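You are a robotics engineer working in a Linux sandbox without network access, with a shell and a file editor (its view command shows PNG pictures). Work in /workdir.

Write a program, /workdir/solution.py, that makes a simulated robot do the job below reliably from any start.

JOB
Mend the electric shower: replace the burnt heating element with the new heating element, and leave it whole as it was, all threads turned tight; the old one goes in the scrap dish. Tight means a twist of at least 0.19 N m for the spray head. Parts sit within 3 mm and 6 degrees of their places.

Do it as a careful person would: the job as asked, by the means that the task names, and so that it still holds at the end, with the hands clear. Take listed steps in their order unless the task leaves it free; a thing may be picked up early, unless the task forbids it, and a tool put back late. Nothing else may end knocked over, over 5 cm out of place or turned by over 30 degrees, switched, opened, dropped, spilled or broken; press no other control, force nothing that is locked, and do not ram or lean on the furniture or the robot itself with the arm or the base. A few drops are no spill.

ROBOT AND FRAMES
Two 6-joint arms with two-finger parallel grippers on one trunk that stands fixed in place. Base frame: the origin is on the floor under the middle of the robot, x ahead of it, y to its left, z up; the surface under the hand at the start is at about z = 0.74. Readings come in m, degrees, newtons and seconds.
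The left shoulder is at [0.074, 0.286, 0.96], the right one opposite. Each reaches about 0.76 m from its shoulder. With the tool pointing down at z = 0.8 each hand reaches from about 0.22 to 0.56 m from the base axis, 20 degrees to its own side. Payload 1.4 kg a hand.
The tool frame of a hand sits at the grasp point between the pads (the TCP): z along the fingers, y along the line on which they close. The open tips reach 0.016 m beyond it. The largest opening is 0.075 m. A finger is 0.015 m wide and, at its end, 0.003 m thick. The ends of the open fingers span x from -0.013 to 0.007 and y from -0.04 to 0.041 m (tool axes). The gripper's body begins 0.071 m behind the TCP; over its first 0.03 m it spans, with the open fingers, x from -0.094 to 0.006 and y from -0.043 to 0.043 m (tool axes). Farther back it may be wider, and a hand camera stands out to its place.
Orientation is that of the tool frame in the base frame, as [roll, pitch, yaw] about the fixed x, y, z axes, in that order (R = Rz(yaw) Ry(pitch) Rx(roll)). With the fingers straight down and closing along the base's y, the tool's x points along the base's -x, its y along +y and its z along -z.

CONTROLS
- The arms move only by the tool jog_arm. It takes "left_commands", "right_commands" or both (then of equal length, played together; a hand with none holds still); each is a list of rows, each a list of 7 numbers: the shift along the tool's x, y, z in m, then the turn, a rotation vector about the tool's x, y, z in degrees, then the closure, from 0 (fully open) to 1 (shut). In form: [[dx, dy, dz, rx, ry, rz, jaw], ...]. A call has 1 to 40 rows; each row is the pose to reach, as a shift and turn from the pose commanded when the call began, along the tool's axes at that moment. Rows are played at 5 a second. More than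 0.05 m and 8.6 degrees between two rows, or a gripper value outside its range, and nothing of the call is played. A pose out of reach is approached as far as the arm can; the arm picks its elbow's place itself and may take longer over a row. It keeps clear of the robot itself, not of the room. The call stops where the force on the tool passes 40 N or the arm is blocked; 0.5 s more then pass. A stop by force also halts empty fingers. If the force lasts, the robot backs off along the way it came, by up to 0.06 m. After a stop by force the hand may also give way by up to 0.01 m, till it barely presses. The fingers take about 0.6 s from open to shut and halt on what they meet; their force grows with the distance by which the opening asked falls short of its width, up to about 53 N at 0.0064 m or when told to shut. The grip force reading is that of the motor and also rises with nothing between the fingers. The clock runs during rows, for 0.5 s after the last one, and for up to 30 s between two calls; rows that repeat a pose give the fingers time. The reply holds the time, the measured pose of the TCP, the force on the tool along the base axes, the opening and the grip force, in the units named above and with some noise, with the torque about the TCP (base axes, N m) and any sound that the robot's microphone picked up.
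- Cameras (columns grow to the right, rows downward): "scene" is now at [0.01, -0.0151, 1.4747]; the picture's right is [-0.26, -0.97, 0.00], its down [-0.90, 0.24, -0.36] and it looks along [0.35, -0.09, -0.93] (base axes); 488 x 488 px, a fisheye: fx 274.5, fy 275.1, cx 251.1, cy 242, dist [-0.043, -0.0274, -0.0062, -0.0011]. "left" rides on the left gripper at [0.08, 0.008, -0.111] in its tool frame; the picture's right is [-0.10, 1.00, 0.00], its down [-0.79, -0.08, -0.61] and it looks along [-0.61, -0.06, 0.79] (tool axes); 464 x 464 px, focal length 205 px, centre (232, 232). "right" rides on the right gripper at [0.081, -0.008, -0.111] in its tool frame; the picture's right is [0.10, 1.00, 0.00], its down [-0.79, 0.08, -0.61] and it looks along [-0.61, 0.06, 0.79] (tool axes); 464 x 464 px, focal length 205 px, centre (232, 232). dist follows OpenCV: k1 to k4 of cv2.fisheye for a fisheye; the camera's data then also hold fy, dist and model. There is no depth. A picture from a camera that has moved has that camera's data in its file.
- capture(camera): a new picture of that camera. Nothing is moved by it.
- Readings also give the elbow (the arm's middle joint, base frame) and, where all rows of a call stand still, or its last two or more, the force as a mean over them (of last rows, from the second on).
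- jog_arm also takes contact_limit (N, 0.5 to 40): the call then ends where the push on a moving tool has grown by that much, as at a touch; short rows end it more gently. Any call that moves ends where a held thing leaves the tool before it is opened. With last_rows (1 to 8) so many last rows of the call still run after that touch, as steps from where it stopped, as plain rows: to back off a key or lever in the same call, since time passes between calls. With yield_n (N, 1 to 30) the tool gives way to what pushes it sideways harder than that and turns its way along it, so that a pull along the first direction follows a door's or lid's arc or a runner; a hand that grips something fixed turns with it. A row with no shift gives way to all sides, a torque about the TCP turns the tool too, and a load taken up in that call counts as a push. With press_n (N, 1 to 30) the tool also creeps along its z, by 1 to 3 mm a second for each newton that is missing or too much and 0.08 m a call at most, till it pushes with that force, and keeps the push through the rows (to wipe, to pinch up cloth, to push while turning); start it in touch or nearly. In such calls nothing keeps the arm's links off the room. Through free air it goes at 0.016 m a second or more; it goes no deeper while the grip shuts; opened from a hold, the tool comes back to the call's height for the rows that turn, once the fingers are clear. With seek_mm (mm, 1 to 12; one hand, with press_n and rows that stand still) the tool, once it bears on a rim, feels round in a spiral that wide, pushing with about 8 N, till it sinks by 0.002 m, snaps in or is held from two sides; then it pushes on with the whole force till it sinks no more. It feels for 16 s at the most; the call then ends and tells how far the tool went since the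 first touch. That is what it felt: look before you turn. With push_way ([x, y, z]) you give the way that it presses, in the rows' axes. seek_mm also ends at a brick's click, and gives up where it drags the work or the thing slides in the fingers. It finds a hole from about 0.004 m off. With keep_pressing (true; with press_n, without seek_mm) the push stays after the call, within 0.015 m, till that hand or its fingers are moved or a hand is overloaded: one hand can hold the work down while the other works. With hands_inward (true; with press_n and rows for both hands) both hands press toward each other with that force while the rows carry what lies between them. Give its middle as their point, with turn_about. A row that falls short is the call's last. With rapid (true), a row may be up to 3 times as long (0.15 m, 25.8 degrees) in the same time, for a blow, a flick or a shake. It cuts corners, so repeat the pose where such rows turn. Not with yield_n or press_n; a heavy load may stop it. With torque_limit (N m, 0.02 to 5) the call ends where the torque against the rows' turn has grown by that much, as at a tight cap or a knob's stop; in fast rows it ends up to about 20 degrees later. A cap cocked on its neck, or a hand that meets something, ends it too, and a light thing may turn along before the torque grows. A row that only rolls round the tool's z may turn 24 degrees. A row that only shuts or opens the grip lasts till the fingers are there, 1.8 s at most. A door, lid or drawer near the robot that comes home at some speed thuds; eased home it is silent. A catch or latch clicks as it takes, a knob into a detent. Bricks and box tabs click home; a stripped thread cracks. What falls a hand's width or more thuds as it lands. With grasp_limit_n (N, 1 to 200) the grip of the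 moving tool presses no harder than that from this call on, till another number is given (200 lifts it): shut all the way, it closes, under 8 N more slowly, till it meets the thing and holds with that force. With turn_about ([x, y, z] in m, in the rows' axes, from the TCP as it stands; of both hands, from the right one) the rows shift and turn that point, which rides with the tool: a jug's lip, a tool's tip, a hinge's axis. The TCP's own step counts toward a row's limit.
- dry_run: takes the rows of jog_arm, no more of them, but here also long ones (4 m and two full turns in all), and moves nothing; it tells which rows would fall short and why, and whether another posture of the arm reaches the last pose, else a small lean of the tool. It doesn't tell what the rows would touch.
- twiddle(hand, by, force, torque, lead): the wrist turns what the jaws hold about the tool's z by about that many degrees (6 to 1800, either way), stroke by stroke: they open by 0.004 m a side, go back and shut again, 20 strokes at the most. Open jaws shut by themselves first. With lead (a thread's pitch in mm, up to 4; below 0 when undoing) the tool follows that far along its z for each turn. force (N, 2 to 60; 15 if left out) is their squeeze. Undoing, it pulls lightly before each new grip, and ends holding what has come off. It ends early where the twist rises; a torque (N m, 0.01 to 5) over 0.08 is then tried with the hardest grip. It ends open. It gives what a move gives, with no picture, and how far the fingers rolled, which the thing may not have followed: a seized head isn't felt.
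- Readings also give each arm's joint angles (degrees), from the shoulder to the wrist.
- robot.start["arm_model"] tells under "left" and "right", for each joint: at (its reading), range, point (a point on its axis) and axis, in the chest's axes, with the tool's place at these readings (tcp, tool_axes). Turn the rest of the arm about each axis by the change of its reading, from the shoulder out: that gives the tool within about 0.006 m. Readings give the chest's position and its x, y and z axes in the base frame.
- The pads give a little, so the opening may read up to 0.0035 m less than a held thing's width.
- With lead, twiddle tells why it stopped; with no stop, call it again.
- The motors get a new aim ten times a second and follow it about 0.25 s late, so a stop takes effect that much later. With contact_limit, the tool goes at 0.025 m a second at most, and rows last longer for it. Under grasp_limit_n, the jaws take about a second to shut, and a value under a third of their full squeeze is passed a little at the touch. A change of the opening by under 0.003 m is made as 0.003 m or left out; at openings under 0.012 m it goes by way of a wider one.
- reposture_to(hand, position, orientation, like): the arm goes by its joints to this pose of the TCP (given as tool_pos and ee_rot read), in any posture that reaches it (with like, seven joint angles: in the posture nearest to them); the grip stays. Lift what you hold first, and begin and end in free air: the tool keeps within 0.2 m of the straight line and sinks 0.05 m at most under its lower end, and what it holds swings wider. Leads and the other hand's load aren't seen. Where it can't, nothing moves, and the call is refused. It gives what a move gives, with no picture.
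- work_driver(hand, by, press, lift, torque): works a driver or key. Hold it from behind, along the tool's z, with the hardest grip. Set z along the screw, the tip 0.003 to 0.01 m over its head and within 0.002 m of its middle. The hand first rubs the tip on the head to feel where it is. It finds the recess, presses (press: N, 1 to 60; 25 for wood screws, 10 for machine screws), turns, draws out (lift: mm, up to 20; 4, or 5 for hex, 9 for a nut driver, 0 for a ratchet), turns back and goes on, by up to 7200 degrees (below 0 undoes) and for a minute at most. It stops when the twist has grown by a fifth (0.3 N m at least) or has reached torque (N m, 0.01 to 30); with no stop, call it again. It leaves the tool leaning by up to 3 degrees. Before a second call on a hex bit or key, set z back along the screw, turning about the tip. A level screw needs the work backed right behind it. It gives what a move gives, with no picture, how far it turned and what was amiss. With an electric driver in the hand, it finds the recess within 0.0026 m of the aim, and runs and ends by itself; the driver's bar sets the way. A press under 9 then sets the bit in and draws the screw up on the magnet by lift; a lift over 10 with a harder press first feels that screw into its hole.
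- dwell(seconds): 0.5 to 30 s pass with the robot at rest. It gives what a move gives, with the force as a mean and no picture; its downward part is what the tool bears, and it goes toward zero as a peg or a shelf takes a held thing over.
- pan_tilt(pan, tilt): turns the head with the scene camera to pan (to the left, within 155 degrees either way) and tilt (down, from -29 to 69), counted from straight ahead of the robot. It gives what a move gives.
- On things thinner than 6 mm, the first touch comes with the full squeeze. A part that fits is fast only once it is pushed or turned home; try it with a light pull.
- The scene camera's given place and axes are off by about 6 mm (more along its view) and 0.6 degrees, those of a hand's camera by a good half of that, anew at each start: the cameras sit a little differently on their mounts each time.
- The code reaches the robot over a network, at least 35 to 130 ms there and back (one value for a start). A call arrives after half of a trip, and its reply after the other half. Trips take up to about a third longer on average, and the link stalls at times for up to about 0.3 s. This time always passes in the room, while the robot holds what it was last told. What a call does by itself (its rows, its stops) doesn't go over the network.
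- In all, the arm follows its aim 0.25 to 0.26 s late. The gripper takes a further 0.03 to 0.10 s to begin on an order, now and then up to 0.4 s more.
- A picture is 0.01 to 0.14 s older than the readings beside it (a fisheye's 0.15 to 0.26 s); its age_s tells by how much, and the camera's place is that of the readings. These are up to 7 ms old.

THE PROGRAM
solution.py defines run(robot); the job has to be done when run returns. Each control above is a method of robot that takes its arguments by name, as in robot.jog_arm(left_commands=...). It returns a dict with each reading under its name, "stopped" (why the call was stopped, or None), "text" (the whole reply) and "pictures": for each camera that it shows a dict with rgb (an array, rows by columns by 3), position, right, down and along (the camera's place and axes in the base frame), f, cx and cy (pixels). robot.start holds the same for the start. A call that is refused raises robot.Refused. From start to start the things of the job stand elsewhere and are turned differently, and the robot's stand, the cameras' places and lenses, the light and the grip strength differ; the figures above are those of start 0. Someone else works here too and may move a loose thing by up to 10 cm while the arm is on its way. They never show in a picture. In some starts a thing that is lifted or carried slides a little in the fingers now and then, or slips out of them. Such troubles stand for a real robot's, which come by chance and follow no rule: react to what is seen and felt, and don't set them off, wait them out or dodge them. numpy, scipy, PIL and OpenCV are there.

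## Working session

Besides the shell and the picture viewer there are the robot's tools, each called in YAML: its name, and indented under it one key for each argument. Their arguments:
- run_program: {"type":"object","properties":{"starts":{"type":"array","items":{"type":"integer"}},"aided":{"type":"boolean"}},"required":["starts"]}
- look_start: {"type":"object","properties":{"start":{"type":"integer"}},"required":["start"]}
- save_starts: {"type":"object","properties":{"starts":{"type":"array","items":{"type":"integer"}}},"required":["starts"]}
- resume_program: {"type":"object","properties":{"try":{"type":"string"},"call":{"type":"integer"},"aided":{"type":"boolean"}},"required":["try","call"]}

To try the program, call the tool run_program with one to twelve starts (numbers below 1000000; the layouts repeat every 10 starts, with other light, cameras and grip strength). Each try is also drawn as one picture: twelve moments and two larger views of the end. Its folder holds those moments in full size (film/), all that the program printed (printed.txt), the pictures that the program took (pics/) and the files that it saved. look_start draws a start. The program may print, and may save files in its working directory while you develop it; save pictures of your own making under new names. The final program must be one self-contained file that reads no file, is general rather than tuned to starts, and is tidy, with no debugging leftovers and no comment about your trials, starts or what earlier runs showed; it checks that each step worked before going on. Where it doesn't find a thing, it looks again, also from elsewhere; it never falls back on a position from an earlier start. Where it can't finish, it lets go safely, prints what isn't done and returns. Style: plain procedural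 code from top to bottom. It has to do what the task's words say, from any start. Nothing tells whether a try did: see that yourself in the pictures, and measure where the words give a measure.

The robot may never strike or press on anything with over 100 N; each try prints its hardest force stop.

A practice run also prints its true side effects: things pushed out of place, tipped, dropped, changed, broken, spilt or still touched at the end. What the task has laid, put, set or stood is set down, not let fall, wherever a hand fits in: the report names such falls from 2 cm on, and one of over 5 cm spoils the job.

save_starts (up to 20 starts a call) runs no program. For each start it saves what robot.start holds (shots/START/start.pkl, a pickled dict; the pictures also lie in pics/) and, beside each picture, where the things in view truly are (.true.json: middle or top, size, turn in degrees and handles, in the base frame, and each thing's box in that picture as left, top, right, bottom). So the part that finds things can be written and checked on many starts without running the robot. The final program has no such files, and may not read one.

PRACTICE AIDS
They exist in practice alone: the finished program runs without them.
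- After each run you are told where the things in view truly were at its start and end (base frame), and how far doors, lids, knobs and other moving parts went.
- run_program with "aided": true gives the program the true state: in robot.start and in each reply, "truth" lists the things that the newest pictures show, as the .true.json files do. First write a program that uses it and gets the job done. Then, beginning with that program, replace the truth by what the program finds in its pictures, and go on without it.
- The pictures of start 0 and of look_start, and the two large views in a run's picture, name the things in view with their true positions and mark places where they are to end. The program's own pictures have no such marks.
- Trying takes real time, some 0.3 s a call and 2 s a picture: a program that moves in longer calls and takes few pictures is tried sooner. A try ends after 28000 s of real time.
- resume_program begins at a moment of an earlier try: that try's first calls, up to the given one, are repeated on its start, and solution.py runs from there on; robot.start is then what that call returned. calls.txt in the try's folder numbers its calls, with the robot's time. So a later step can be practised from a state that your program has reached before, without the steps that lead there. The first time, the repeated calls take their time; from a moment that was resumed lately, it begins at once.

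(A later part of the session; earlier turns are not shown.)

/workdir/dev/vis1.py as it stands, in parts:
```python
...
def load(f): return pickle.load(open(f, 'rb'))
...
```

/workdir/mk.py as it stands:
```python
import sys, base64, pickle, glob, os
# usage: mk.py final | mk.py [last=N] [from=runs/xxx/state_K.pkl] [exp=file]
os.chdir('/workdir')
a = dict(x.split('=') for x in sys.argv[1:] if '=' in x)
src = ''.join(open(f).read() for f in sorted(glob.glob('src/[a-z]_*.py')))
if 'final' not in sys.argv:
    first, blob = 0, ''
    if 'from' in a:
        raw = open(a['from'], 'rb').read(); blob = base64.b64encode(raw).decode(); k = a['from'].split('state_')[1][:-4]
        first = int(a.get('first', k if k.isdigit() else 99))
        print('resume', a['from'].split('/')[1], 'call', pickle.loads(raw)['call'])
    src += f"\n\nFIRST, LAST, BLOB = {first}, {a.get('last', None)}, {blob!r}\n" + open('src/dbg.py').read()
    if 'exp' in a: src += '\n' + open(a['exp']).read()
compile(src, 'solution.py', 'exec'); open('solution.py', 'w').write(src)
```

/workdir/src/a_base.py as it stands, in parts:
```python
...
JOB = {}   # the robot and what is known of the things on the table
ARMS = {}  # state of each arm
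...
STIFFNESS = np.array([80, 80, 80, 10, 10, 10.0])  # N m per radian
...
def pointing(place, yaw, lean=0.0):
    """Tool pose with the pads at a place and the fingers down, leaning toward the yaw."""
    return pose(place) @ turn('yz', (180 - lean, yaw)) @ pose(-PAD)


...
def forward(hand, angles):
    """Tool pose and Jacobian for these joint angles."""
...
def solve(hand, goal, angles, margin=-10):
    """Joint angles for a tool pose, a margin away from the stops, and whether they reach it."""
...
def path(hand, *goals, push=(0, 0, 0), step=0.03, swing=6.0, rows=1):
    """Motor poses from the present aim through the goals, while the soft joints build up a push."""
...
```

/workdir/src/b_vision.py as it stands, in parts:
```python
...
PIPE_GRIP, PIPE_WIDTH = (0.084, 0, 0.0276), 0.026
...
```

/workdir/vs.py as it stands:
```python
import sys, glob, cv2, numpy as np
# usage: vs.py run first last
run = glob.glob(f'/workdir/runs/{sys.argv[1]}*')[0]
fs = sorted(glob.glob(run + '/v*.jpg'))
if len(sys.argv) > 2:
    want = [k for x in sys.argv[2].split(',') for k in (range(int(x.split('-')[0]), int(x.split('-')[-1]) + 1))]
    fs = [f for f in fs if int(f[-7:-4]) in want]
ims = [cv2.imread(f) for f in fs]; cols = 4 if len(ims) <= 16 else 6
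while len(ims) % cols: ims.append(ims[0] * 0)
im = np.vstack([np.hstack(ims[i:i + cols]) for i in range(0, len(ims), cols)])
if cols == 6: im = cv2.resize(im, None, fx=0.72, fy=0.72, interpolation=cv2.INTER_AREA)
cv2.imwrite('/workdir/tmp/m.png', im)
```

```bash
cd /workdir/src && cat c_find.py d_job.py dbg.py mk.py vs.py
```

```text
# ---------------------------------------------------------------- finding things

FOUND = 0.45                             # share of an outline that has to be found in the picture
ANYWHERE = (30, 30, 20, 5, 5, 10)        # doubts about a pose, in mm and degrees
ON_TABLE = (20, 20, 2, 0.7, 0.7, 0.1)
SHOWER_DOUBT = (15, 15, 4, 3, 3, 8)
IN_FINGERS = (3, 3, 2, 3, 3, 0.1)


def biggest_patch(cam, mask, z):
    """Points at a height under the largest patch of a mask over the overview."""
    count, labels, sizes, _ = cv2.connectedComponentsWithStats((mask & cam['table']).astype(np.uint8))
    if count < 2:
        return np.zeros((0, 3))
    return at_height(cam, PIXELS[labels == 1 + sizes[1:, cv2.CC_STAT_AREA].argmax()], z)


def red_area(cam):
    colours = cv2.GaussianBlur(cam['colours'], (0, 0), 1.5)
    return cv2.morphologyEx(((colours[..., 2] < -0.17) & (colours[..., 1] > 0.15)).astype(np.uint8),
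                            cv2.MORPH_OPEN, np.ones((11, 11))) > 0


def spots_like(cam, part, z, count=3):
    """Places in the overview that have the part's colour and size, the likeliest first."""
    alike = np.exp(-(((cam['colours'] - part['colour']) / (0.5, 0.1 + 0.5 * abs(part['colour'][1]), 0.2)) ** 2).sum(axis=2))
    alike *= cv2.dilate(red_area(cam).astype(np.uint8), np.ones((9, 9))) == 0
    blur = 0.6 * part['radius'] * cam['f'] / (cam['at'][2, 3] - z)
    score = (cv2.GaussianBlur(alike, (0, 0), blur) - cv2.GaussianBlur(alike, (0, 0), 2.5 * blur)) * cam['table']
    peaks = np.argwhere((score == cv2.dilate(score, np.ones((25, 25)))) & (score > 0.04))
    peaks = peaks[np.argsort(-score[tuple(peaks.T)])[:count]]
    return [at_height(cam, PIXELS[v, u], z) for v, u in peaks]


def survey(*hands):
    """Move hands out of the way and note from above what stands on the table."""
    rest(*hands)
    cam = overview()
    warm = cv2.morphologyEx((cam['colours'][..., 1] > 0.13).astype(np.uint8), cv2.MORPH_OPEN, np.ones((2, 2))) > 0
    JOB['clutter'] = at_height(cam, PIXELS[warm & cam['table']], TABLE_Z + 0.01)[:, :2]
    dish = biggest_patch(cam, red_area(cam), TABLE_Z + 0.02)
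    if len(dish) > 600:
        JOB['dish'] = np.r_[cv2.minAreaRect(dish[:, :2].astype(np.float32))[0], TABLE_Z + 0.004]
    return cam


def spot_shower(cam):
    """Pose of the shower in the overview: first its round body, then the way its pipe points."""
    shape, eye = [solid for solid in shower_shape(*JOB['fitted']) if solid is not PIPE], cam['at'][:3, 3]
    fits = [search(cam, shape, [upright(np.r_[spot[:2], TABLE_Z])], (20, 20, 3, 0.3, 0.3, 0.1), window=8)
            for spot in spots_like(cam, HEAD, TABLE_Z + 0.07)]
    T, share = max(fits, key=lambda result: result[1], default=(None, 0))
    require(share > 0.4, 'the shower is not to be seen')

    def paleness(yaw):
        points = apply(upright(T[:3, 3], yaw), [(x, y, 0.03) for x in (0.07, 0.085, 0.1, 0.11) for y in (-0.01, 0, 0.01)])
        hidden = np.isfinite(cast(placed(shape, T), eye, unit(points - eye))[0])
        return np.where(hidden, 0.08, np.minimum(0.2, -sample(cam['colours'], project(cam, points))[:, 1])).mean()

    return upright(T[:3, 3], max(range(0, 360, 3), key=paleness))


def see_shower(hand, cam=None, behind=()):
    """Measure the shower's pose anew with a hand's camera."""
    T, share = search(cam or look(hand), shower_shape(*JOB['fitted']), [JOB['shower']], SHOWER_DOUBT, behind, window=14)
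    require(share > FOUND, f'the {hand} hand does not see the shower where it was')
    JOB['shower'] = T
    return T


def see_held(hand, part, cam=None, behind=()):
    """Check that the part is still between the fingers and measure how it sits there."""
    arm = ARMS[hand]
    require(abs(arm['width'] - part['width']) < 0.006, f'the {part["name"]} has slipped out of the fingers')
    T, share = search(cam or look(hand), part['shape'], [tool(hand) @ arm['held']], IN_FINGERS, behind, window=6)
    require(share > FOUND, f'the {part["name"]} is not to be seen between the fingers')
    arm['held'] = inverse(tool(hand)) @ T
    return T


def free_spot(near, radius, suits, avoid=()):
    """The place closest to a wanted one that has room around it and suits the arms."""
    grid = np.array([(x, y) for x in np.arange(-0.3, 0.3, 0.01) for y in np.arange(-0.3, 0.3, 0.01)]) + near[:2]
    grid = grid[(grid[:, 0] > 0.17 + radius) & (grid[:, 0] < 0.62) & (np.abs(grid[:, 1]) < 0.46)]
    room = np.full(len(grid), 1.0)
    for centre, size in [(point, 0) for point in JOB['clutter'][::3]] + list(avoid):
        room = np.minimum(room, np.linalg.norm(grid - centre[:2], axis=1) - size)
    cost = np.linalg.norm(grid - near[:2], axis=1) + 20 * np.maximum(0, radius - room)
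    for spot in grid[np.argsort(cost)[:600]]:
        if suits(np.r_[spot, TABLE_Z]):
            return np.r_[spot, TABLE_Z]
    raise RuntimeError('there is no free place within reach')


# ---------------------------------------------------------------- the shower as a whole

WORK_PLACE, WORK_YAW = np.array([0.385, -0.035, TABLE_Z]), 130
HIGH = TABLE_Z + 0.18  # the open fingers clear the whole shower at this height


def grasp(part, T, yaw=-90.0, lean=None):
    """Tool pose that holds a part from above; the yaw is counted from the part's own."""
    return T @ pointing(UP * part['grip'], yaw, part['lean'] if lean is None else lean)


def seat(part, above=0.0):
    return JOB['shower'] @ pose(UP * (part['seat'] + above))


def prepare():
    JOB.update(fitted=[BURNT, CHAMBER, BAFFLE, HEAD], places={})
    rest('left', 'right')
    JOB['robot'].pan_tilt(pan=-5, tilt=55)
    for hand in OTHER:
        calibrate_camera(hand)


def learn_arm(hand, stands, doubt):
    """Look at the shower from several stands (turn, lean, distance, height) to learn the arm's joint offsets."""
    views, known = [], JOB['shower']
    for yaw, lean, back, height in stands:
        place = JOB['shower'][:3, 3]
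        way = facing(hand, place)
        goals = [pointing(apply(upright(place, way), (-back - more, 0, height)), way + yaw, lean)
                 for more in np.arange(0, 0.2, 0.02)]
        goal = next((T for T in goals if reachable(hand, T)), None)
        require(goal is not None, f'the shower is too far for the {hand} hand')
        move(hand, goal)
        T, share = search(look(hand), shower_shape(*JOB['fitted']), [JOB['shower']], ANYWHERE,
                          window=24, scales=(0.88, 1.0, 1.12))
        require(share > FOUND, f'the {hand} hand does not see the shower')
        views.append((ARMS[hand]['angles'], inverse(tool(hand)) @ T))
        JOB['shower'] = calibrate_joints(hand, views, known, doubt)


def find_shower():
    JOB['shower'] = spot_shower(survey('left', 'right'))
    learn_arm('right', [(0, 10, 0.10, 0.21), (-45, 0, 0.12, 0.19), (0, 40, 0.11, 0.16), (25, 35, 0.08, 0.19)], 0.01)
    JOB.setdefault('home', JOB['shower'])


def carry_shower(goal):
    """Take the closed shower by its spray head and set it down at the goal."""
    def holds(start, yaw, lean):
        return [grasp(HEAD, T @ pose(UP * HEAD['seat']), yaw, lean) for T in (start, goal)]

    start = JOB['shower']
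    yaws = [facing('right', T[:3, 3]) - bearing(T[:3, 0]) for T in (start, goal)]
    yaw = yaws[0] + wrapped(yaws[1] - yaws[0]) / 2
    leans = [lean for lean in range(5, 45, 5)
             if reachable('right', *(raised(T, rise) for T in holds(start, yaw, lean) for rise in (0, 0.04)))]
    require(leans, 'the shower is out of reach')
    jaws('right', OPEN)
    travel('right', raised(holds(start, yaw, leans[0])[0], 0.035), HIGH)
    take, put = holds(see_shower('right'), yaw, leans[0])
    move('right', settle('right', raised(take, 0.022), 0.002) @ take)
    grip('right', HEAD['width'], HEAD['name'])
    move('right', raised(take, 0.025), raised(put, 0.025), step=0.015, swing=4)
    move('right', raised(put, 0.002), step=0.006)
    jaws('right', OPEN)
    move('right', raised(put, 0.04))
    JOB['shower'] = goal
    require(length(see_shower('right')[:2, 3] - goal[:2, 3]) < 0.02, 'the shower was not set down at its place')


def bring_closer():
    def suits(place):
        return reachable('right', pointing(place + UP * 0.19, facing('right', place)), margin=4)

    carry_shower(upright(free_spot(WORK_PLACE, 0.095, suits), WORK_YAW))


def learn_left_arm():
    move('right', pointing((0.30, -0.22, HIGH + 0.02), 10))
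    learn_arm('left', [(0, 10, 0.13, 0.21), (-30, 15, 0.15, 0.19), (10, 40, 0.15, 0.14)], 0.001)


def hold_pipe():
    """Steady the shower with the left hand."""
    def pipe():
        return JOB['shower'] @ pointing(PIPE_GRIP, 180, 50)

    jaws('left', 0.06)
    travel('left', raised(pipe() @ pose((0, 0, -0.03)), 0.035), HIGH - 0.04)
    see_shower('left')
    move('left', settle('left', raised(pipe(), 0.008)) @ pipe())
    grip('left', PIPE_WIDTH, 'pipe')


def let_pipe_go():
    jaws('left', 0.06)
    move('left', raised(ARMS['left']['aim'] @ pose((0, 0, -0.03)), 0.07))


# ---------------------------------------------------------------- taking it apart

def grip_seated(part, yaw=-90.0):
    """Close the right hand on a part that sits in the shower."""
    jaws('right', min(OPEN, part['width'] + 0.022))
    travel('right', raised(grasp(part, seat(part), yaw), 0.04), HIGH - 0.02)
    see_shower('right')
    goal = grasp(part, seat(part), yaw)
    move('right', settle('right', raised(goal, 0.008)) @ goal)
    ARMS['right']['held'] = inverse(goal) @ seat(part)
    grip('right', part['width'], part['name'])


def stroke(first, last, heights, push=0.0, swing=6.0, **options):
    """Turn the gripped spray head between two yaws of the hand while it goes from one height to another."""
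    count = int(abs(last - first) / swing + 0.999)
    goals = [grasp(HEAD, seat(HEAD, height), yaw)
             for yaw, height in np.linspace((first, heights[0]), (last, heights[1]), count + 1)[1:]]
    return play({'right': path('right', *goals, push=UP * push, swing=swing + 1)}, **options)


def unscrew_head():
    first, last, height = -150, -30, 0.0
    grip_seated(HEAD, first)
    for count in range(1, 12):
        risen = min(height + PITCH * (last - first) / 360, THREAD)
        stroke(first, last, (height, risen), push=1)
        height = risen
        if count >= 7:
            before = tool('right')[2, 3]
            move('right', raised(ARMS['right']['aim'], 0.025), step=0.006)
            if tool('right')[2, 3] - before > 0.017:
                JOB['fitted'].remove(HEAD)
                return
            move('right', grasp(HEAD, seat(HEAD, height), last))
        jaws('right', OPEN)
        stroke(last, first, (height, height), swing=7.5)
        grip('right', HEAD['width'], HEAD['name'])
    raise RuntimeError('the spray head does not come off')


def pull_out(part):
    """Pull harder and harder, the left hand pushing back, until the part lets go of its seat."""
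    start = tool('right')[2, 3]
    for force in range(8, 46, 3):
        play({hand: path(hand, ARMS[hand]['aim'], push=UP * force * share, rows=2)
              for hand, share in (('right', 1.0), ('left', -0.7))})
        if tool('right')[2, 3] - start > 0.0008 * force + 0.012:
            break
    else:
        raise RuntimeError(f'the {part["name"]} does not come out')
    free = raised(ARMS['right']['aim'], max(0.055, tool('right')[2, 3] - start))
    play({'right': path('right', free, rows=3), 'left': path('left', ARMS['left']['aim'], rows=3)})
    JOB['fitted'].remove(part)


def set_down(hand, part, T):
    """Stand the held part on the table and take the hand away."""
    see_held(hand, part)
    goal = T @ inverse(ARMS[hand]['held'])
    move(hand, raised(goal, 0.012))
    move(hand, raised(goal, -0.004), step=0.005)
    jaws(hand, min(OPEN, part['width'] + 0.022))
    move(hand, raised(goal, 0.04))
    JOB['places'][part['name']] = T


def park(part):
    """Carry the part that has come off to a free place on the table."""
    def standing(place):
        return upright(place, facing('right', place) + 90)

    def suits(place):
        return reachable('right', *(raised(grasp(part, standing(place)), rise) for rise in (0, clear)))

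    clear = 0.012 + max([0.07] + [other['seat'] + other['height'] for other in JOB['fitted']])
    shower = JOB['shower']
    avoid = [(shower[:3, 3], 0.085), (apply(shower, (0.12, 0, 0)), 0.11), (apply(shower, (0.22, 0, 0)), 0.11)]
    avoid += [(JOB['places'][other['name']][:3, 3], other['radius'] + 0.01)
              for other in (HEAD, BAFFLE, CHAMBER) if other['name'] in JOB['places']]
    T = standing(free_spot(np.array([0.26, -0.25]), part['radius'] + 0.04, suits, avoid))
    aim = ARMS['right']['aim']
    move('right', raised(aim, TABLE_Z + clear - (aim @ ARMS['right']['held'])[2, 3]), step=0.015)
    move('right', raised(T, clear) @ inverse(ARMS['right']['held']), step=0.025)
    set_down('right', part, T)


def take_off_head():
    hold_pipe()
    unscrew_head()
    park(HEAD)


def take_off_baffle():
    grip_seated(BAFFLE)
    JOB['fitted'].remove(BAFFLE)
    park(BAFFLE)


def take_off_chamber():
    grip_seated(CHAMBER)
    pull_out(CHAMBER)
    let_pipe_go()
    park(CHAMBER)


def take_out_burnt():
    hold_pipe()
    grip_seated(BURNT)
    pull_out(BURNT)
    let_pipe_go()


def scrap(hand):
    """Lay the held element in the dish."""
    survey('left')
    require('dish' in JOB, 'the dish is not to be seen')
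    see_held(hand, BURNT)
    way = facing(hand, JOB['dish'])
    held = ARMS[hand]['held']
    for lean in range(35, 56, 5):
        axes = pointing((0, 0, 0), way, lean)
        goal = pose(JOB['dish'] + UP * 0.003 + apply(turn('z', way), (0.012, 0, 0)) - (axes @ held)[:3, 3]) @ axes
        if reachable(hand, goal, raised(goal, 0.04), margin=4):
            break
    else:
        raise RuntimeError('the dish is out of reach')
    travel(hand, raised(goal, 0.04), TABLE_Z + 0.13)
    move(hand, goal, step=0.008)
    jaws(hand, 0.04)
    move(hand, raised(goal @ pose((0, 0, -0.03)), 0.02))
    travel(hand, pointing((0.30, -0.22, HIGH + 0.02), 10), HIGH)


PITCH, THREAD = 0.004, 0.008
STEPS = [('set up the cameras', prepare), ('find the shower', find_shower), ('bring the shower closer', bring_closer),
         ('learn the left arm', learn_left_arm), ('take off the spray head', take_off_head),
         ('take off the baffle plate', take_off_baffle), ('take off the chamber', take_off_chamber),
         ('pull the burnt element', take_out_burnt), ('scrap the burnt element', lambda: scrap('right'))]


def run(robot):
    set_up(robot)
    for name, step in STEPS:
        step()


# ================================================================ debugging (not part of the final program)
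import pickle, base64, traceback, inspect
np.set_printoptions(precision=1, suppress=True, linewidth=200)
DBG = dict(calls=0, motion=0, n=0, log=open('log.txt', 'w'), truth=None, step='')
def say(*a): print(*a, file=DBG['log'], flush=True)
class Proxy:
    def __init__(s, r): s.r = r; s.start = r.start; s.Refused = r.Refused
    def __getattr__(s, k):
        def f(*a, **kw):
            out = getattr(s.r, k)(*a, **kw); DBG['calls'] += 1
            if k != 'capture' and k != 'dry_run': DBG['motion'] = DBG['calls']
            if out.get('truth'): DBG['truth'] = out['truth']
            if k not in ('capture', 'pan_tilt', 'dry_run'):
                ex = [l for l in out['text'].split('\n') if not l.startswith(('time:', 'left_', 'right_', 'chest', 'head pan'))]
                hs = [h for h in OTHER if h + '_commands' in kw] or [kw.get('hand', 'right')]
                for h in hs:
                    rd = pose(out[h + '_tool_pos']) @ turn('xyz', out[h + '_ee_rot']); g = gap(ARMS[h]['sent'], rd)
                    say(f"  #{DBG['calls']} t{out['time']:.0f} {who()} {h[0]} n{len(kw.get(h + '_commands', []))} p{np.array(out[h + '_tool_pos']) * 1000} lag{g[:3] * 1000}{np.degrees(g[3:])} F{out[h + '_wrist_force']} T{out[h + '_torque']} w{out[h + '_width']}", ' '.join(ex))
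            return out
        return f
def who(): return '/'.join([f.function for f in inspect.stack(0)[2:8] if f.function not in ('play', 'move', 'run', 'f', '<lambda>', '<genexpr>', '<listcomp>', 'logged', '<module>') and f.filename == __file__][:3][::-1])
def fmt(T): return f"{T[:3, 3] * 1000} yaw{bearing(T[:3, 0]):.1f} tilt{np.degrees(T[:2, 2])}"
def truths():
    return ' | '.join(f"{t['name'][:9]} {t['centre']} y{t['yaw']} t{t['tilt']} {t['foot_top_z']}" for t in DBG['truth'] or [] if 'centre' in t and t['name'] not in ('leaflet', 'kitchen light switch'))
def shot(cam, shape, T, share, behind, tag):
    DBG['n'] += 1
    uv = outline(cam, placed(shape, T), behind)[1]
    if len(uv) < 2: uv = np.array([[0., 0], [464, 464]])
    c = (uv.min(0) + uv.max(0)) / 2; h = max(45, (uv.max(0) - uv.min(0)).max() / 2 + 12); sc = 340 / 2 / h; box = c - h
    im = cv2.warpAffine(np.clip(cam['image'][:, :, ::-1] - 12, 0, 255).astype(np.uint8), np.array([[sc, 0, -box[0] * sc], [0, sc, -box[1] * sc]]), (340, 340), flags=cv2.INTER_CUBIC)
    for u in (uv - box) * sc: cv2.circle(im, tuple(int(round(x * 8)) for x in u), 7, (255, 0, 255), -1, cv2.LINE_AA, 3)
    if 'table' not in cam: im = np.ascontiguousarray(im[::-1, ::-1])
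    cv2.putText(im, f"{DBG['n']} {tag[-34:]} {share:.2f}", (2, 12), 0, 0.42, (0, 255, 255), 1)
    cv2.imwrite(f"v{DBG['n']:03d}.jpg", im)
    pickle.dump(dict(pic=cam['data'], at=cam['at'], f=cam['f'], centre=cam['centre'], hidden=cv2.imencode('.png', cam['hidden'])[1], shape=shape, behind=behind, T=T, truth=DBG['truth'], tag=tag, tools={h: tool(h) for h in OTHER}), open(f"v{DBG['n']:03d}.pkl", 'wb'))
    say(f"v{DBG['n']} {tag} share {share:.2f} {fmt(T)}")
def wrap_fit(f):
    def logged(cam, shape, guess, spread, behind=(), **kw):
        DBG['depth'] = DBG.get('depth', 0) + 1
        try: T, share = f(cam, shape, guess, spread, behind, **kw)
        finally: DBG['depth'] -= 1
        if not DBG['depth']: shot(cam, shape, T, share, behind, who())
        return T, share
    return logged
fit, search = wrap_fit(fit), wrap_fit(search)
def checkpoint(name):
    state = dict(job={k: v for k, v in JOB.items() if k not in ('robot', 'reply')}, arms=ARMS, call=DBG['motion'], n=DBG['n'])
    state['job']['fitted'] = [p['name'] for p in JOB.get('fitted', [])]
    pickle.dump(state, open(f'state_{name}.pkl', 'wb')); say(f"== {name} call {DBG['motion']} t={JOB['reply']['time']}", truths())
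def restore(robot, blob):
    s = pickle.loads(base64.b64decode(blob)); JOB.update(s['job']); ARMS.update(s['arms']); JOB['robot'] = robot
    JOB['fitted'] = [p for n in JOB['fitted'] for p in (HEAD, BAFFLE, CHAMBER, BURNT, NEW) if p['name'] == n]
    DBG['calls'] = DBG['motion'] = s['call']; take_readings(robot.start)
def peek():
    JOB['robot'].capture(camera='scene'); say('   truth:', truths())
def wrap_step(k, f):
    def logged():
        checkpoint(k); f()
    return logged
real_run, real_set_up = run, set_up
def run(robot):
    global STEPS, set_up
    robot = Proxy(robot)
    STEPS = [(n, wrap_step(k, f)) for k, (n, f) in enumerate(STEPS)][FIRST:LAST]
    if BLOB: set_up = lambda r: restore(r, BLOB)
    try:
        real_run(robot); checkpoint(FIRST + len(STEPS))
        if 'experiment' in globals(): experiment()
    except Exception:
        traceback.print_exc(limit=-4); say(traceback.format_exc())
    for h in OTHER: say(h, 'offset', np.degrees(ARMS[h]['offset']), 'mount', gap(MOUNT[h], ARMS[h]['mount'])[:3] * 1000)cat: mk.py: No such file or directory
cat: vs.py: No such file or directory
```

```bash
cd /workdir && ls && cat mk.py vs.py && ls runs | tail -5 && ls runs/018_start6 | head -80 && tail -25 runs/018_start6/log.txt | cut -c1-260
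```

```text
dev
mk.py
pics
runs
shots
solution.py
src
start0
tmp
vs.py
import sys, base64, pickle, glob, os
# usage: mk.py final | mk.py [last=N] [from=runs/xxx/state_K.pkl] [exp=file]
os.chdir('/workdir')
a = dict(x.split('=') for x in sys.argv[1:] if '=' in x)
src = ''.join(open(f).read() for f in sorted(glob.glob('src/[a-z]_*.py')))
if 'final' not in sys.argv:
    first, blob = 0, ''
    if 'from' in a:
        raw = open(a['from'], 'rb').read(); blob = base64.b64encode(raw).decode(); k = a['from'].split('state_')[1][:-4]
        first = int(a.get('first', k if k.isdigit() else 99))
        print('resume', a['from'].split('/')[1], 'call', pickle.loads(raw)['call'])
    src += f"\n\nFIRST, LAST, BLOB = {first}, {a.get('last', None)}, {blob!r}\n" + open('src/dbg.py').read()
    if 'exp' in a: src += '\n' + open(a['exp']).read()
compile(src, 'solution.py', 'exec'); open('solution.py', 'w').write(src)
import sys, glob, cv2, numpy as np
# usage: vs.py run first last
run = glob.glob(f'/workdir/runs/{sys.argv[1]}*')[0]
fs = sorted(glob.glob(run + '/v*.jpg'))
if len(sys.argv) > 2:
    want = [k for x in sys.argv[2].split(',') for k in (range(int(x.split('-')[0]), int(x.split('-')[-1]) + 1))]
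    fs = [f for f in fs if int(f[-7:-4]) in want]
ims = [cv2.imread(f) for f in fs]; cols = 4 if len(ims) <= 16 else 6
while len(ims) % cols: ims.append(ims[0] * 0)
im = np.vstack([np.hstack(ims[i:i + cols]) for i in range(0, len(ims), cols)])
if cols == 6: im = cv2.resize(im, None, fx=0.72, fy=0.72, interpolation=cv2.INTER_AREA)
cv2.imwrite('/workdir/tmp/m.png', im)
016_start6
017_start13
017_start6
018_start0
018_start6
calls.txt
film
film.png
log.txt
pics
printed.txt
solution.py
state_0.pkl
state_1.pkl
state_2.pkl
state_3.pkl
state_4.pkl
state_5.pkl
state_6.pkl
state_7.pkl
v001.jpg
v001.pkl
v002.jpg
v002.pkl
v003.jpg
v003.pkl
v004.jpg
v004.pkl
v005.jpg
v005.pkl
v006.jpg
v006.pkl
v007.jpg
v007.pkl
v008.jpg
v008.pkl
v009.jpg
v009.pkl
v010.jpg
v010.pkl
v011.jpg
v011.pkl
v012.jpg
v012.pkl
v013.jpg
v013.pkl
v014.jpg
v014.pkl
v015.jpg
v015.pkl
v016.jpg
v016.pkl
v017.jpg
v017.pkl
v018.jpg
v018.pkl
v019.jpg
v019.pkl
v020.jpg
v020.pkl
v021.jpg
v021.pkl
    step()
    ~~~~^^
  File "solution.py", line 952, in logged
    checkpoint(k); f()
                   ~^^
  File "solution.py", line 854, in take_out_burnt
    pull_out(BURNT)
    ~~~~~~~~^^^^^^^
  File "solution.py", line 797, in pull_out
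    play({'right': path('right', free, rows=3), 'left': path('left', ARMS['left']['aim'], rows=3)})
    ~~~~^^^^^^^^^^^^^^^^^^^^^^^^^^^^^^^^^^^^^^^^^^^^^^^^^^^^^^^^^^^^^^^^^^^^^^^^^^^^^^^^^^^^^^^^^^^
  File "solution.py", line 198, in play
    take_readings(JOB['robot'].jog_arm(**commands, **options))
                  ~~~~~~~~~~~~~~~~~~~~^^^^^^^^^^^^^^^^^^^^^^^
  File "solution.py", line 904, in f
    out = getattr(s.r, k)(*a, **kw); DBG['calls'] += 1
           ~~~~~~~~~~~~^^
Refused: row 1 steps farther than a row can; nothing moved

left offset [-1.8  0.4  0.8  1.1 -0.9 -0.3] mount [-4.1 -1.6  4.6]
right offset [ 1.6 -0.6  0.6 -3.1 -1.  -1.8] mount [ 3.1 -1.  -3. ]
```

View /workdir/start0/pics/000_scene.png

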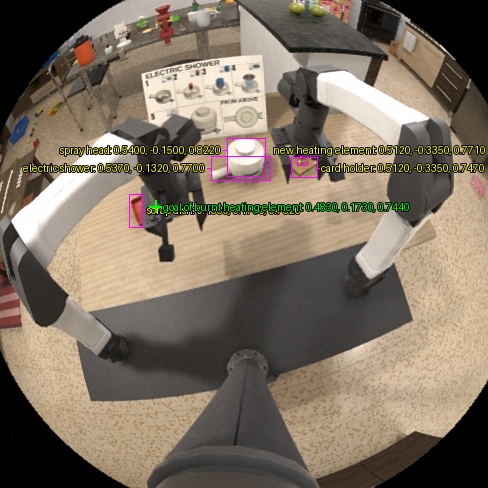

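```bash
cd /workdir && grep -n "pull_out\|^==" runs/018_start6/log.txt | sed 's/joints allow.*//' | cut -c1-250 | tail -45
```

```text
1:== 0 call 0 t=0.0 
8:== 1 call 9 t=8.4 electric  [0.502, 0.048, 0.77] y-88.0 t0 [0.74, 0.8] | new heati [0.549, -0.175, 0.752] y57.0 t90 [0.74, 0.765] | spray hea [0.502, 0.03, 0.822] y-88.0 t0 [0.786, 0.858] | scrap dis [0.475, 0.285, 0.752] y-84.0 t0 [0.74, 0.765] | 
22:== 2 call 19 t=23.5 electric  [0.502, 0.048, 0.77] y-88.0 t0 [0.74, 0.8] | new heati [0.549, -0.175, 0.752] y57.0 t90 [0.74, 0.765] | spray hea [0.502, 0.03, 0.822] y-88.0 t0 [0.786, 0.858] | card hold [0.443, -0.194, 0.747] y-93.0 t0 [0.74, 0.754
34:== 3 call 30 t=38.0 electric  [0.346, -0.046, 0.77] y-52.0 t0 [0.74, 0.8] | new heati [0.549, -0.175, 0.752] y57.0 t90 [0.74, 0.765] | spray hea [0.357, -0.06, 0.822] y-52.0 t0 [0.786, 0.858] | card hold [0.443, -0.194, 0.747] y-93.0 t0 [0.74, 0.7
42:== 4 call 37 t=49.0 electric  [0.346, -0.046, 0.77] y-52.0 t0 [0.74, 0.8] | new heati [0.549, -0.175, 0.752] y57.0 t90 [0.74, 0.765] | spray hea [0.357, -0.06, 0.822] y-52.0 t0 [0.786, 0.858] | card hold [0.443, -0.194, 0.747] y-93.0 t0 [0.74, 0.7
91:== 5 call 86 t=148.9 electric  [0.348, -0.045, 0.77] y-52.0 t0 [0.74, 0.801] | baffle pl [0.359, -0.058, 0.828] y-52.0 t0 [0.815, 0.841] | new heati [0.549, -0.175, 0.752] y57.0 t90 [0.74, 0.765] | heating c [0.359, -0.059, 0.793] y-52.0 t0 [0.765
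106:== 6 call 100 t=168.2 electric  [0.348, -0.044, 0.77] y-52.0 t0 [0.74, 0.8] | baffle pl [0.246, -0.407, 0.752] y-119.0 t0 [0.74, 0.765] | new heati [0.549, -0.175, 0.752] y57.0 t90 [0.74, 0.765] | spray hea [0.262, -0.259, 0.776] y-88.0 t0 [0.74,
115:  #109 t180 take_off_chamber/pull_out l n2 p[300.5   1.6 779. ] lag[ 17.1 -23.6  26.6][-6.  -4.6 -0.3] F[0.0, 0.0, 4.6] T[-0.08, 0.1, 0.07] w0.0262 left 
116:  #109 t180 take_off_chamber/pull_out r n2 p[358.6 -68.9 816.2] lag[ -6.6  -9.1 -12.5][-2.3  1.8 -0.3] F[1.5, 2.6, -6.8] T[-0.21, -0.27, -0.07] w0.049 left 
117:  #110 t181 take_off_chamber/pull_out l n2 p[301.2   1.6 778.6] lag[ 24.9 -32.5  35. ][-8.3 -6.2 -0.4] F[0.6, -0.7, 6.4] T[0.03, -0.09, 0.04] w0.0262 left 
118:  #110 t181 take_off_chamber/pull_out r n2 p[359.  -68.4 816.5] lag[ -9.5 -11.3 -19.1][-3.3  2.5 -0.2] F[-1.3, 1.1, -8.6] T[-0.44, -0.2, -0.08] w0.049 left 
119:  #111 t182 take_off_chamber/pull_out l n2 p[301.    1.4 778.6] lag[ 32.1 -41.9  43.3][-10.5  -8.   -0.5] F[1.3, -1.3, 8.3] T[0.01, -0.22, -0.02] w0.0262 left 
120:  #111 t182 take_off_chamber/pull_out r n2 p[359.6 -67.7 817.8] lag[-12.1 -13.2 -24.9][-4.1  2.9 -0.2] F[3.9, 3.0, -10.6] T[-0.55, -0.07, -0.01] w0.049 left 
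121:  #112 t183 take_off_chamber/pull_out l n2 p[299.1   4.  775.3] lag[ 37.8 -48.7  47.7][-12.   -9.3  -0.3] F[-0.7, 0.3, 9.3] T[-0.3, -0.2, -0.06] w0.0262 left 
122:  #112 t183 take_off_chamber/pull_out r n2 p[365.9 -61.4 839. ] lag[ -8.8  -9.5 -10.9][-2.9  2.5  0. ] F[-0.2, -0.8, -1.0] T[-0.07, 0.08, 0.02] w0.049 left 
123:  #113 t184 take_off_chamber/pull_out l n2 p[297.6   3.7 774.2] lag[ 44.  -58.7  53.8][-14.2 -10.6  -0.1] F[0.6, -1.1, 9.4] T[-0.44, -0.19, 0.04] w0.0262 left 
124:  #113 t184 take_off_chamber/pull_out r n2 p[365.5 -60.4 847.6] lag[-12.2 -11.   -9.5][-3.   3.1 -0. ] F[-1.9, 0.0, -0.6] T[-0.04, 0.01, -0.03] w0.049 left 
125:  #114 t185 take_off_chamber/pull_out l n3 p[303.2   3.2 778.2] lag[ 1.9  0.4 -0.1][-0.  -0.   0.2] F[-1.4, 1.5, 0.1] T[-0.05, -0.01, 0.01] w0.0262 left 
126:  #114 t185 take_off_chamber/pull_out r n3 p[356.8 -68.  865. ] lag[ 0.8 -0.6 -0.9][-0.2  0.3 -0.1] F[-2.2, -0.8, -0.1] T[0.01, -0.02, -0.01] w0.049 left 
136:== 7 call 123 t=196.3 electric  [0.351, -0.043, 0.77] y-52.0 t0 [0.74, 0.8] | baffle pl [0.246, -0.407, 0.752] y-119.0 t0 [0.74, 0.765] | new heati [0.549, -0.175, 0.752] y57.0 t90 [0.74, 0.765] | heating c [0.36, -0.35, 0.768] y-101.0 t0 [0.74, 
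153:  #140 t214 take_out_burnt/pull_out l n2 p[301.5   7.5 777.4] lag[ 16.4 -22.5  24.3][-5.6 -4.5 -0.3] F[-0.6, 0.1, 4.6] T[0.14, -0.11, -0.04] w0.0262 left 
154:  #140 t214 take_out_burnt/pull_out r n2 p[359.8 -66.6 817.3] lag[ -8.3  -6.6 -12.9][-1.5  2.2 -0.2] F[2.5, 2.3, -1.3] T[-0.34, 0.05, -0.03] w0.024 left 
155:  #141 t215 take_out_burnt/pull_out l n2 p[301.3   7.  777.6] lag[ 23.4 -31.7  33. ][-7.9 -6.3 -0.4] F[1.4, -1.8, 6.2] T[0.04, 0.05, -0.03] w0.0262 left 
156:  #141 t215 take_out_burnt/pull_out r n2 p[360.8 -67.4 818.1] lag[-10.8 -10.2 -19.1][-2.4  3.  -0.2] F[0.6, 1.9, -9.1] T[-0.43, -0.21, 0.0] w0.024 left 
157:  #142 t216 take_out_burnt/pull_out l n2 p[301.8   6.5 778.1] lag[ 31.3 -41.2  41.4][-10.2  -8.   -0.3] F[2.5, -2.0, 5.9] T[-0.04, 0.02, 0.04] w0.0262 left 
158:  #142 t216 take_out_burnt/pull_out r n2 p[361.7 -67.5 819.3] lag[-13.2 -12.9 -25.1][-3.6  3.7 -0.2] F[-2.4, 0.6, -10.4] T[-0.42, -0.23, 0.0] w0.024 left 
159:  #143 t217 take_out_burnt/pull_out l n2 p[301.1   7.6 776.6] lag[ 38.2 -49.3  47.4][-12.   -9.4  -0.4] F[-0.1, -2.3, 6.8] T[-0.09, -0.16, -0.04] w0.0262 left 
160:  #143 t217 take_out_burnt/pull_out r n2 p[362.7 -67.1 820.3] lag[-15.4 -15.  -31.4][-4.3  4.4 -0.1] F[-1.1, 1.0, -10.3] T[-0.44, -0.14, -0.04] w0.024 left 
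161:  #144 t218 take_out_burnt/pull_out l n2 p[301.6   7.2 776.5] lag[ 46.5 -59.1  54.2][-14.1 -11.1  -0.3] F[-0.3, -0.6, 10.0] T[-0.24, -0.29, -0.04] w0.0262 left 
162:  #144 t218 take_out_burnt/pull_out r n2 p[364.1 -67.1 822.3] lag[-17.1 -17.5 -36.8][-5.4  4.7 -0. ] F[0.5, 1.5, -12.9] T[-0.44, -0.21, 0.02] w0.024 left 
163:  #145 t219 take_out_burnt/pull_out l n2 p[300.7   8.1 775.5] lag[ 53.5 -67.8  59.6][-16.  -12.8  -0.4] F[1.1, -1.7, 11.6] T[-0.24, -0.08, 0.01] w0.0262 left 
164:  #145 t219 take_out_burnt/pull_out r n2 p[364.1 -66.5 823.1] lag[-20.1 -19.3 -43.4][-6.3  5.4 -0. ] F[-1.2, 1.1, -13.9] T[-0.57, -0.34, -0.02] w0.024 left 
165:  #146 t220 take_out_burnt/pull_out l n2 p[301.4   6.6 777. ] lag[ 62.2 -79.1  66.9][-18.5 -14.7  -0.7] F[2.0, -0.3, 11.6] T[-0.34, -0.14, -0.05] w0.0262 left 
166:  #146 t220 take_out_burnt/pull_out r n2 p[365.9 -67.5 826.1] lag[-21.1 -22.5 -48. ][-7.6  5.8 -0.1] F[-0.7, 1.8, -16.1] T[-0.63, -0.39, 0.03] w0.024 left 
167:  #147 t221 take_out_burnt/pull_out l n2 p[293.1  18.  763.4] lag[ 62.1 -77.6  58.6][-17.7 -14.1  -0.5] F[-1.5, -0.6, 16.5] T[0.16, 0.14, 0.11] w0.0264 left hand out of reach, approached as far as the arm can: row 1 (row 1: the arm would meet the
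168:  #147 t221 take_out_burnt/pull_out r n2 p[389.4 -43.6 883.4] lag[-0.3 -0.8  1.6][-0.7 -0.4  0. ] F[0.1, 0.6, -0.1] T[-0.09, -0.03, -0.03] w0.024 left hand out of reach, approached as far as the arm can: row 1 (row 1: the arm would meet the robot
180:    pull_out(BURNT)
182:  File "solution.py", line 797, in pull_out
```

```bash
cd /workdir && cat runs/018_start6/calls.txt | tail -5 | cut -c1-300; cat runs/018_start6/printed.txt | tail -5; python3 - <<'E'
import pickle
s=pickle.load(open('shots/0/start.pkl','rb'))
print(s['text'][:3000])
m=s['arm_model']['right']
for k,v in m.items(): print(k,v)
E
```

```text
143 217.4 s jog_arm
144 218.4 s jog_arm
145 219.4 s jog_arm
146 220.5 s jog_arm
147 221.3 s jog_arm
           ~~~~~~~~~~~~^^
Refused: row 1 steps farther than a row can; nothing moved
time: 0.0
left_tool_pos: [0.2639, 0.0653, 0.9703]
left_ee_rot: [179.2, -0.4, 179.7]
left_wrist_force: [-0.3, 0.5, 0.1]
left_torque: [0.02, 0.02, 0.01]
left_width: 0.075
left_gripper_force: 0.0
left_joint angles: [43.6, 16.0, 0.0, 88.5, 76.4, 90.3, 43.4]
left_elbow: [0.1271, 0.236, 1.2139]
right_tool_pos: [0.3196, -0.2319, 0.9706]
right_ee_rot: [179.5, 0.2, 180.0]
right_wrist_force: [0.3, -0.3, 0.2]
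right_torque: [0.01, -0.02, 0.0]
right_width: 0.075
right_gripper_force: 0.1
right_joint angles: [12.4, 8.2, 0.0, 97.9, 73.6, 89.6, 12.4]
right_elbow: [0.1161, -0.2879, 1.221]
chest position: [0.0001, 0.0001, 0.96]
chest axes: [[1.0, -0.0004, 0.0], [0.0004, 1.0, 0.0], [0.0, 0.0, 1.0]]
head pan, tilt: [-15.0, 68.8]
at [12.42, 8.23, 0.0, 97.85, 73.59, 89.58, 12.43]
range [[-148.0, 173.0], [-88.0, 118.0], [0.0, 0.0], [2.0, 175.0], [-88.0, 88.0], [2.0, 178.0], [-118.0, 118.0]]
point [[0.06, -0.3, -0.0409], [0.0795, -0.2957, 0.0], [0.0795, -0.2957, 0.0], [0.1164, -0.2876, 0.2613], [0.3626, -0.2334, 0.2511], [0.4016, -0.2248, 0.1773], [0.3631, -0.233, 0.1418]]
axis [[0.0, 0.0, 1.0], [-0.215, 0.9766, 0.0], [0.0, 0.0, 0.0], [-0.215, 0.9766, 0.0], [-0.215, 0.9766, 0.0], [-0.9766, -0.215, -0.0058], [0.0041, 0.0084, -1.0]]
slides [False, False, False, False, False, False, False]
tcp [0.3197, -0.2319, 0.0106]
tool_axes [[-1.0, 0.0002, -0.0041], [0.0002, 1.0, 0.0084], [0.0041, 0.0084, -1.0]]
```

```bash
cd /workdir && sed -n '167p' runs/018_start6/log.txt | cut -c1-1200; sed -n '136,152p' runs/018_start6/log.txt | cut -c1-220; python3 - <<'E'
import pickle,sys
sys.path.insert(0,'/workdir')
import numpy as np
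src=''.join(open('/workdir/src/'+f).read() for f in ('a_base.py','b_vision.py','c_find.py','d_job.py'))
exec(src)
np.set_printoptions(precision=1,suppress=True)
s=pickle.load(open('runs/018_start6/state_7.pkl','rb'))
JOB.update(s['job']);ARMS.update(s['arms'])
T=JOB['shower'] @ pointing(PIPE_GRIP, 180, 50)
q,ok=solve('left',T,np.radians([-50,10,100,50,90,0]))
print(np.degrees(q),ok)
for F in (10,20,30):
    print(F,np.degrees(q+np.array([0,0,-F])@forward('left',q)[1][:3]/STIFFNESS))
E
```

```text
  #147 t221 take_out_burnt/pull_out l n2 p[293.1  18.  763.4] lag[ 62.1 -77.6  58.6][-17.7 -14.1  -0.5] F[-1.5, -0.6, 16.5] T[0.16, 0.14, 0.11] w0.0264 left hand out of reach, approached as far as the arm can: row 1 (row 1: the arm would meet the robot's body; short by 0.007 m and 1.0 degrees) left joints allow a turn about the tool's z of: [30.0, 0.0] right joints allow a turn about the tool's z of: [120.0, -120.0] heard: pop
== 7 call 123 t=196.3 electric  [0.351, -0.043, 0.77] y-52.0 t0 [0.74, 0.8] | baffle pl [0.246, -0.407, 0.752] y-119.0 t0 [0.74, 0.765] | new heati [0.549, -0.175, 0.752] y57.0 t90 [0.74, 0.765] | heating c [0.36, -0.35,
  #124 t197 take_out_burnt/hold_pipe/jaws l n1 p[285.6  24.3 864.9] lag[-0.3  2.2 -3.7][ 0.5  0.4 -0.1] F[0.0, 0.8, -1.0] T[0.0, 0.0, -0.03] w0.0601 left joints allow a turn about the tool's z of: [90.0, -120.0]
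  #125 t198 take_out_burnt/hold_pipe/travel l n4 p[286.   27.1 839. ] lag[ 0.1 -0.1  2.7][-0.3 -0.2  0.2] F[0.4, 0.3, 2.2] T[0.03, 0.04, 0.04] w0.0601 left joints allow a turn about the tool's z of: [70.0, -10.0]
v20 take_out_burnt/hold_pipe/see_shower share 0.57 [363.5 -49.1 737.3] yaw130.8 tilt[ 0.8 -0.1]
  #127 t200 take_out_burnt/hold_pipe/settle l n4 p[301.3   8.9 787.3] lag[-1.9  1.6 -0.1][ 0.1  0.  -0.3] F[-0.3, 0.2, 1.5] T[0.0, 0.0, 0.0] w0.0601 left joints allow a turn about the tool's z of: [100.0, -30.0]
  #128 t201 take_out_burnt/hold_pipe/settle l n2 p[303.3   6.1 786.7] lag[-1.4  0.1 -0.8][ 0.3  0.1 -0.4] F[-0.6, 0.7, 0.9] T[0.03, 0.0, -0.02] w0.0601 left joints allow a turn about the tool's z of: [100.0, -30.0]
  #129 t202 take_out_burnt/hold_pipe/settle l n2 p[305.    5.3 789.6] lag[ 0.4 -1.6  1.6][-0.2 -0.5 -0.3] F[-0.2, 1.0, 0.3] T[0.03, 0.04, -0.05] w0.0601 left joints allow a turn about the tool's z of: [100.0, -30.0]
  #130 t203 take_out_burnt/hold_pipe/settle l n2 p[303.1   8.1 787.4] lag[-0.  -0.4  1.1][ 0.1 -0.3 -0.2] F[-0.3, 0.4, 0.9] T[0.02, 0.01, 0.0] w0.0601 left joints allow a turn about the tool's z of: [100.0, -30.0]
  #131 t204 take_out_burnt/hold_pipe l n1 p[303.6   7.5 778.9] lag[ 0.4 -0.5  0.8][-0.1 -0.2 -0.1] F[0.0, -1.8, 2.7] T[0.08, -0.05, 0.0] w0.0601 left joints allow a turn about the tool's z of: [90.0, -30.0]
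  #132 t205 hold_pipe/grip/jaws l n1 p[303.3   7.8 778.8] lag[ 0.1 -0.2  0.7][-0.  -0.2 -0.2] F[0.0, -0.5, -0.5] T[0.03, -0.03, 0.02] w0.0262 left joints allow a turn about the tool's z of: [90.0, -30.0]
  #133 t206 take_out_burnt/grip_seated/jaws r n1 p[ 353.5 -347.5  830.5] lag[-0.8  0.3 -0.5][ 0.1  0.4 -0. ] F[-0.3, 0.2, 0.6] T[-0.01, -0.01, 0.01] w0.046 right joints allow a turn about the tool's z of: [120.0, -120.0]
  #134 t209 take_out_burnt/grip_seated/travel r n13 p[363.7 -67.8 859.8] lag[2.9 0.5 5.5][ 0.2 -0.3 -0.3] F[0.5, -0.3, 1.2] T[-0.02, 0.03, -0.02] w0.046 right joints allow a turn about the tool's z of: [120.0, -120.0]
v21 take_out_burnt/grip_seated/see_shower share 0.81 [363.6 -47.2 739.5] yaw129.9 tilt[ 0.3 -0.2]
  #136 t211 take_out_burnt/grip_seated/settle r n3 p[362.5 -65.2 829.2] lag[2.2 1.3 5. ][ 0.3 -0.   0.1] F[0.3, -0.6, 0.1] T[0.02, 0.02, 0.01] w0.046 right joints allow a turn about the tool's z of: [120.0, -120.0]
  #137 t212 take_out_burnt/grip_seated/settle r n2 p[360.3 -66.6 824.8] lag[1.8 1.  4.5][ 0.4 -0.1  0.3] F[0.5, 0.3, 0.5] T[-0.03, 0.01, 0.0] w0.046 right joints allow a turn about the tool's z of: [120.0, -120.0]
  #138 t212 take_out_burnt/grip_seated r n1 p[359.4 -66.9 816.5] lag[1.  0.7 4.5][0.4 0.  0.3] F[0.3, -0.1, 0.5] T[0.01, 0.02, 0.04] w0.046 right joints allow a turn about the tool's z of: [120.0, -120.0]
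  #139 t214 grip_seated/grip/jaws r n1 p[359.7 -67.3 816.6] lag[1.3 0.3 4.6][ 0.3 -0.3 -0.2] F[1.1, -0.4, 1.1] T[0.02, 0.12, -0.03] w0.024 right joints allow a turn about the tool's z of: [120.0, -120.0]
[ 48.6  24.5 150.1 -44.2  88.8  -0.6] True
10 [ 48.6  27.  151.8 -35.3  88.9  -0.6]
20 [ 48.6  29.5 153.5 -26.5  89.1  -0.6]
30 [ 48.6  32.  155.2 -17.6  89.2  -0.6]
```

View /workdir/runs/018_start6/film.png

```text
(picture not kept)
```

```bash
cd /workdir && grep -rn -i "dry" runs/*/printed.txt runs/*/log.txt dev/*.py 2>/dev/null | cut -c1-300 | head -10; sed -n '50,66p' runs/018_start6/log.txt | sed 's/left joints allow.*//; s/right joints allow.*//' | cut -c1-200; python3 - <<'E'
import json,glob
for s in (1,4,6,8,0):
    t=json.load(open(glob.glob(f'/workdir/shots/{s}/pics/*scene.true.json')[0]))
    t=t if isinstance(t,list) else t.get('things',t)
    print(s,[{k:v for k,v in x.items() if k!='box'} for x in t if 'new' in x['name']])
E
```

```text
  #46 t58 unscrew_head/grip_seated/jaws r n1 p[ 290.1 -230.4  952.2] lag[-0.6  0.9 -0.1][0.3 0.2 0.2] F[0.2, -0.2, 0.1] T[0.0, -0.03, 0.03] w0.0749 
  #47 t60 unscrew_head/grip_seated/travel r n7 p[358.9 -67.4 899.1] lag[-0.1 -0.5  2.6][0.4 0.2 0. ] F[-1.0, -0.2, 0.1] T[0.01, -0.02, 0.03] w0.0749 
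v14 unscrew_head/grip_seated/see_shower share 0.71 [358.6 -50.1 740.3] yaw129.5 tilt[0.3 0.1]
  #49 t62 unscrew_head/grip_seated/settle r n3 p[358.7 -65.3 869.8] lag[ 1.4 -0.8  3.6][-0.  -0.3  0.1] F[0.7, -1.0, 0.0] T[-0.01, 0.0, 0.05] w0.0749 
  #50 t63 unscrew_head/grip_seated/settle r n2 p[356.3 -64.1 866. ] lag[ 0.2 -0.2  2.7][-0.  -0.5  0.2] F[0.7, -0.4, 0.4] T[-0.05, 0.01, -0.02] w0.0749 
  #51 t64 unscrew_head/grip_seated/settle r n2 p[357.4 -64.7 867.2] lag[ 0.5 -0.5  3.8][-0.  -0.7  0.1] F[0.7, -0.2, -0.2] T[-0.01, -0.03, -0.02] w0.0749 
  #52 t64 take_off_head/unscrew_head/grip_seated r n1 p[356.7 -65.  857.7] lag[-0.1 -0.9  2.8][-0.2 -0.1 -0. ] F[-1.0, -1.4, 0.7] T[0.0, -0.01, 0.0] w0.0749 
  #53 t66 grip_seated/grip/jaws r n1 p[356.5 -64.  857.9] lag[-0.3  0.1  3. ][-0.1 -0.2  0. ] F[-0.8, 0.7, -0.1] T[0.02, -0.02, 0.06] w0.0572 
  #54 t70 take_off_head/unscrew_head/stroke r n20 p[361.2 -71.5 861.2] lag[ 0.7 -1.1 -2.1][-0.3  0.1 -0.4] F[1.1, 1.9, 1.1] T[-0.04, 0.03, -0.05] w0.0572 
  #55 t71 take_off_head/unscrew_head/jaws r n1 p[361.2 -72.  860.9] lag[ 0.7 -1.6 -2.4][-0.3  0.3 -0.4] F[0.7, 0.6, 0.2] T[-0.04, -0.03, 0.0] w0.075 
  #56 t75 take_off_head/unscrew_head/stroke r n16 p[355.6 -63.8 857.1] lag[-1.7  0.7 -2.4][-0.2  0.5  0.6] F[4.1, 2.1, -0.4] T[-0.02, 0.03, 0.02] w0.075 
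  #57 t77 unscrew_head/grip/jaws r n1 p[355.8 -64.1 856.6] lag[-1.5  0.4 -2.9][-0.1  0.4  0.2] F[1.2, 0.2, -0.8] T[-0.04, 0.03, 0.06] w0.0572 
  #58 t82 take_off_head/unscrew_head/stroke r n20 p[361.2 -74.1 859.8] lag[ 0.7 -3.7 -4.8][-1.   0.2 -0.8] F[-3.1, -1.2, 0.5] T[0.11, -0.23, -0.06] w0.0572 
  #59 t82 take_off_head/unscrew_head/jaws r n1 p[361.6 -72.8 861.9] lag[ 1.1 -2.4 -2.7][-0.4  0.1 -0.3] F[0.0, -0.2, -0.6] T[0.02, -0.01, -0.03] w0.075 
  #60 t86 take_off_head/unscrew_head/stroke r n16 p[356.1 -65.  859.1] lag[-1.2 -0.5 -1.7][-0.4  0.5  0.5] F[-0.6, 0.5, -0.4] T[0.04, -0.02, 0.05] w0.075 
  #61 t88 unscrew_head/grip/jaws r n1 p[356.  -64.5 859.5] lag[-1.3  0.  -1.3][0.  0.3 0.2] F[1.2, 0.6, -0.4] T[0.03, 0.09, 0.0] w0.0571 
  #62 t92 take_off_head/unscrew_head/stroke r n20 p[360.5 -74.8 862.5] lag[ 0.  -4.4 -3.4][-0.8  0.4 -0.7] F[-2.6, -1.7, 0.3] T[-0.08, -0.02, -0.03] w0.0571 
1 [{'name': 'new heating element', 'centre': [0.526, -0.285, 0.752], 'size': [0.025, 0.025, 0.049], 'yaw': -91.0, 'tilt': 90, 'foot_top_z': [0.74, 0.765]}]
4 [{'name': 'new heating element', 'centre': [0.417, -0.336, 0.752], 'size': [0.025, 0.025, 0.049], 'yaw': 77.0, 'tilt': 90, 'foot_top_z': [0.74, 0.765]}]
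6 [{'name': 'new heating element', 'centre': [0.549, -0.175, 0.752], 'size': [0.025, 0.025, 0.049], 'yaw': 57.0, 'tilt': 90, 'foot_top_z': [0.74, 0.765]}]
8 [{'name': 'new heating element', 'centre': [0.361, -0.157, 0.752], 'size': [0.025, 0.025, 0.049], 'yaw': -30.0, 'tilt': 90, 'foot_top_z': [0.74, 0.765]}]
0 [{'name': 'new heating element', 'centre': [0.512, -0.335, 0.771], 'size': [0.025, 0.025, 0.049], 'yaw': -67.0, 'tilt': 0, 'foot_top_z': [0.747, 0.796]}]
```

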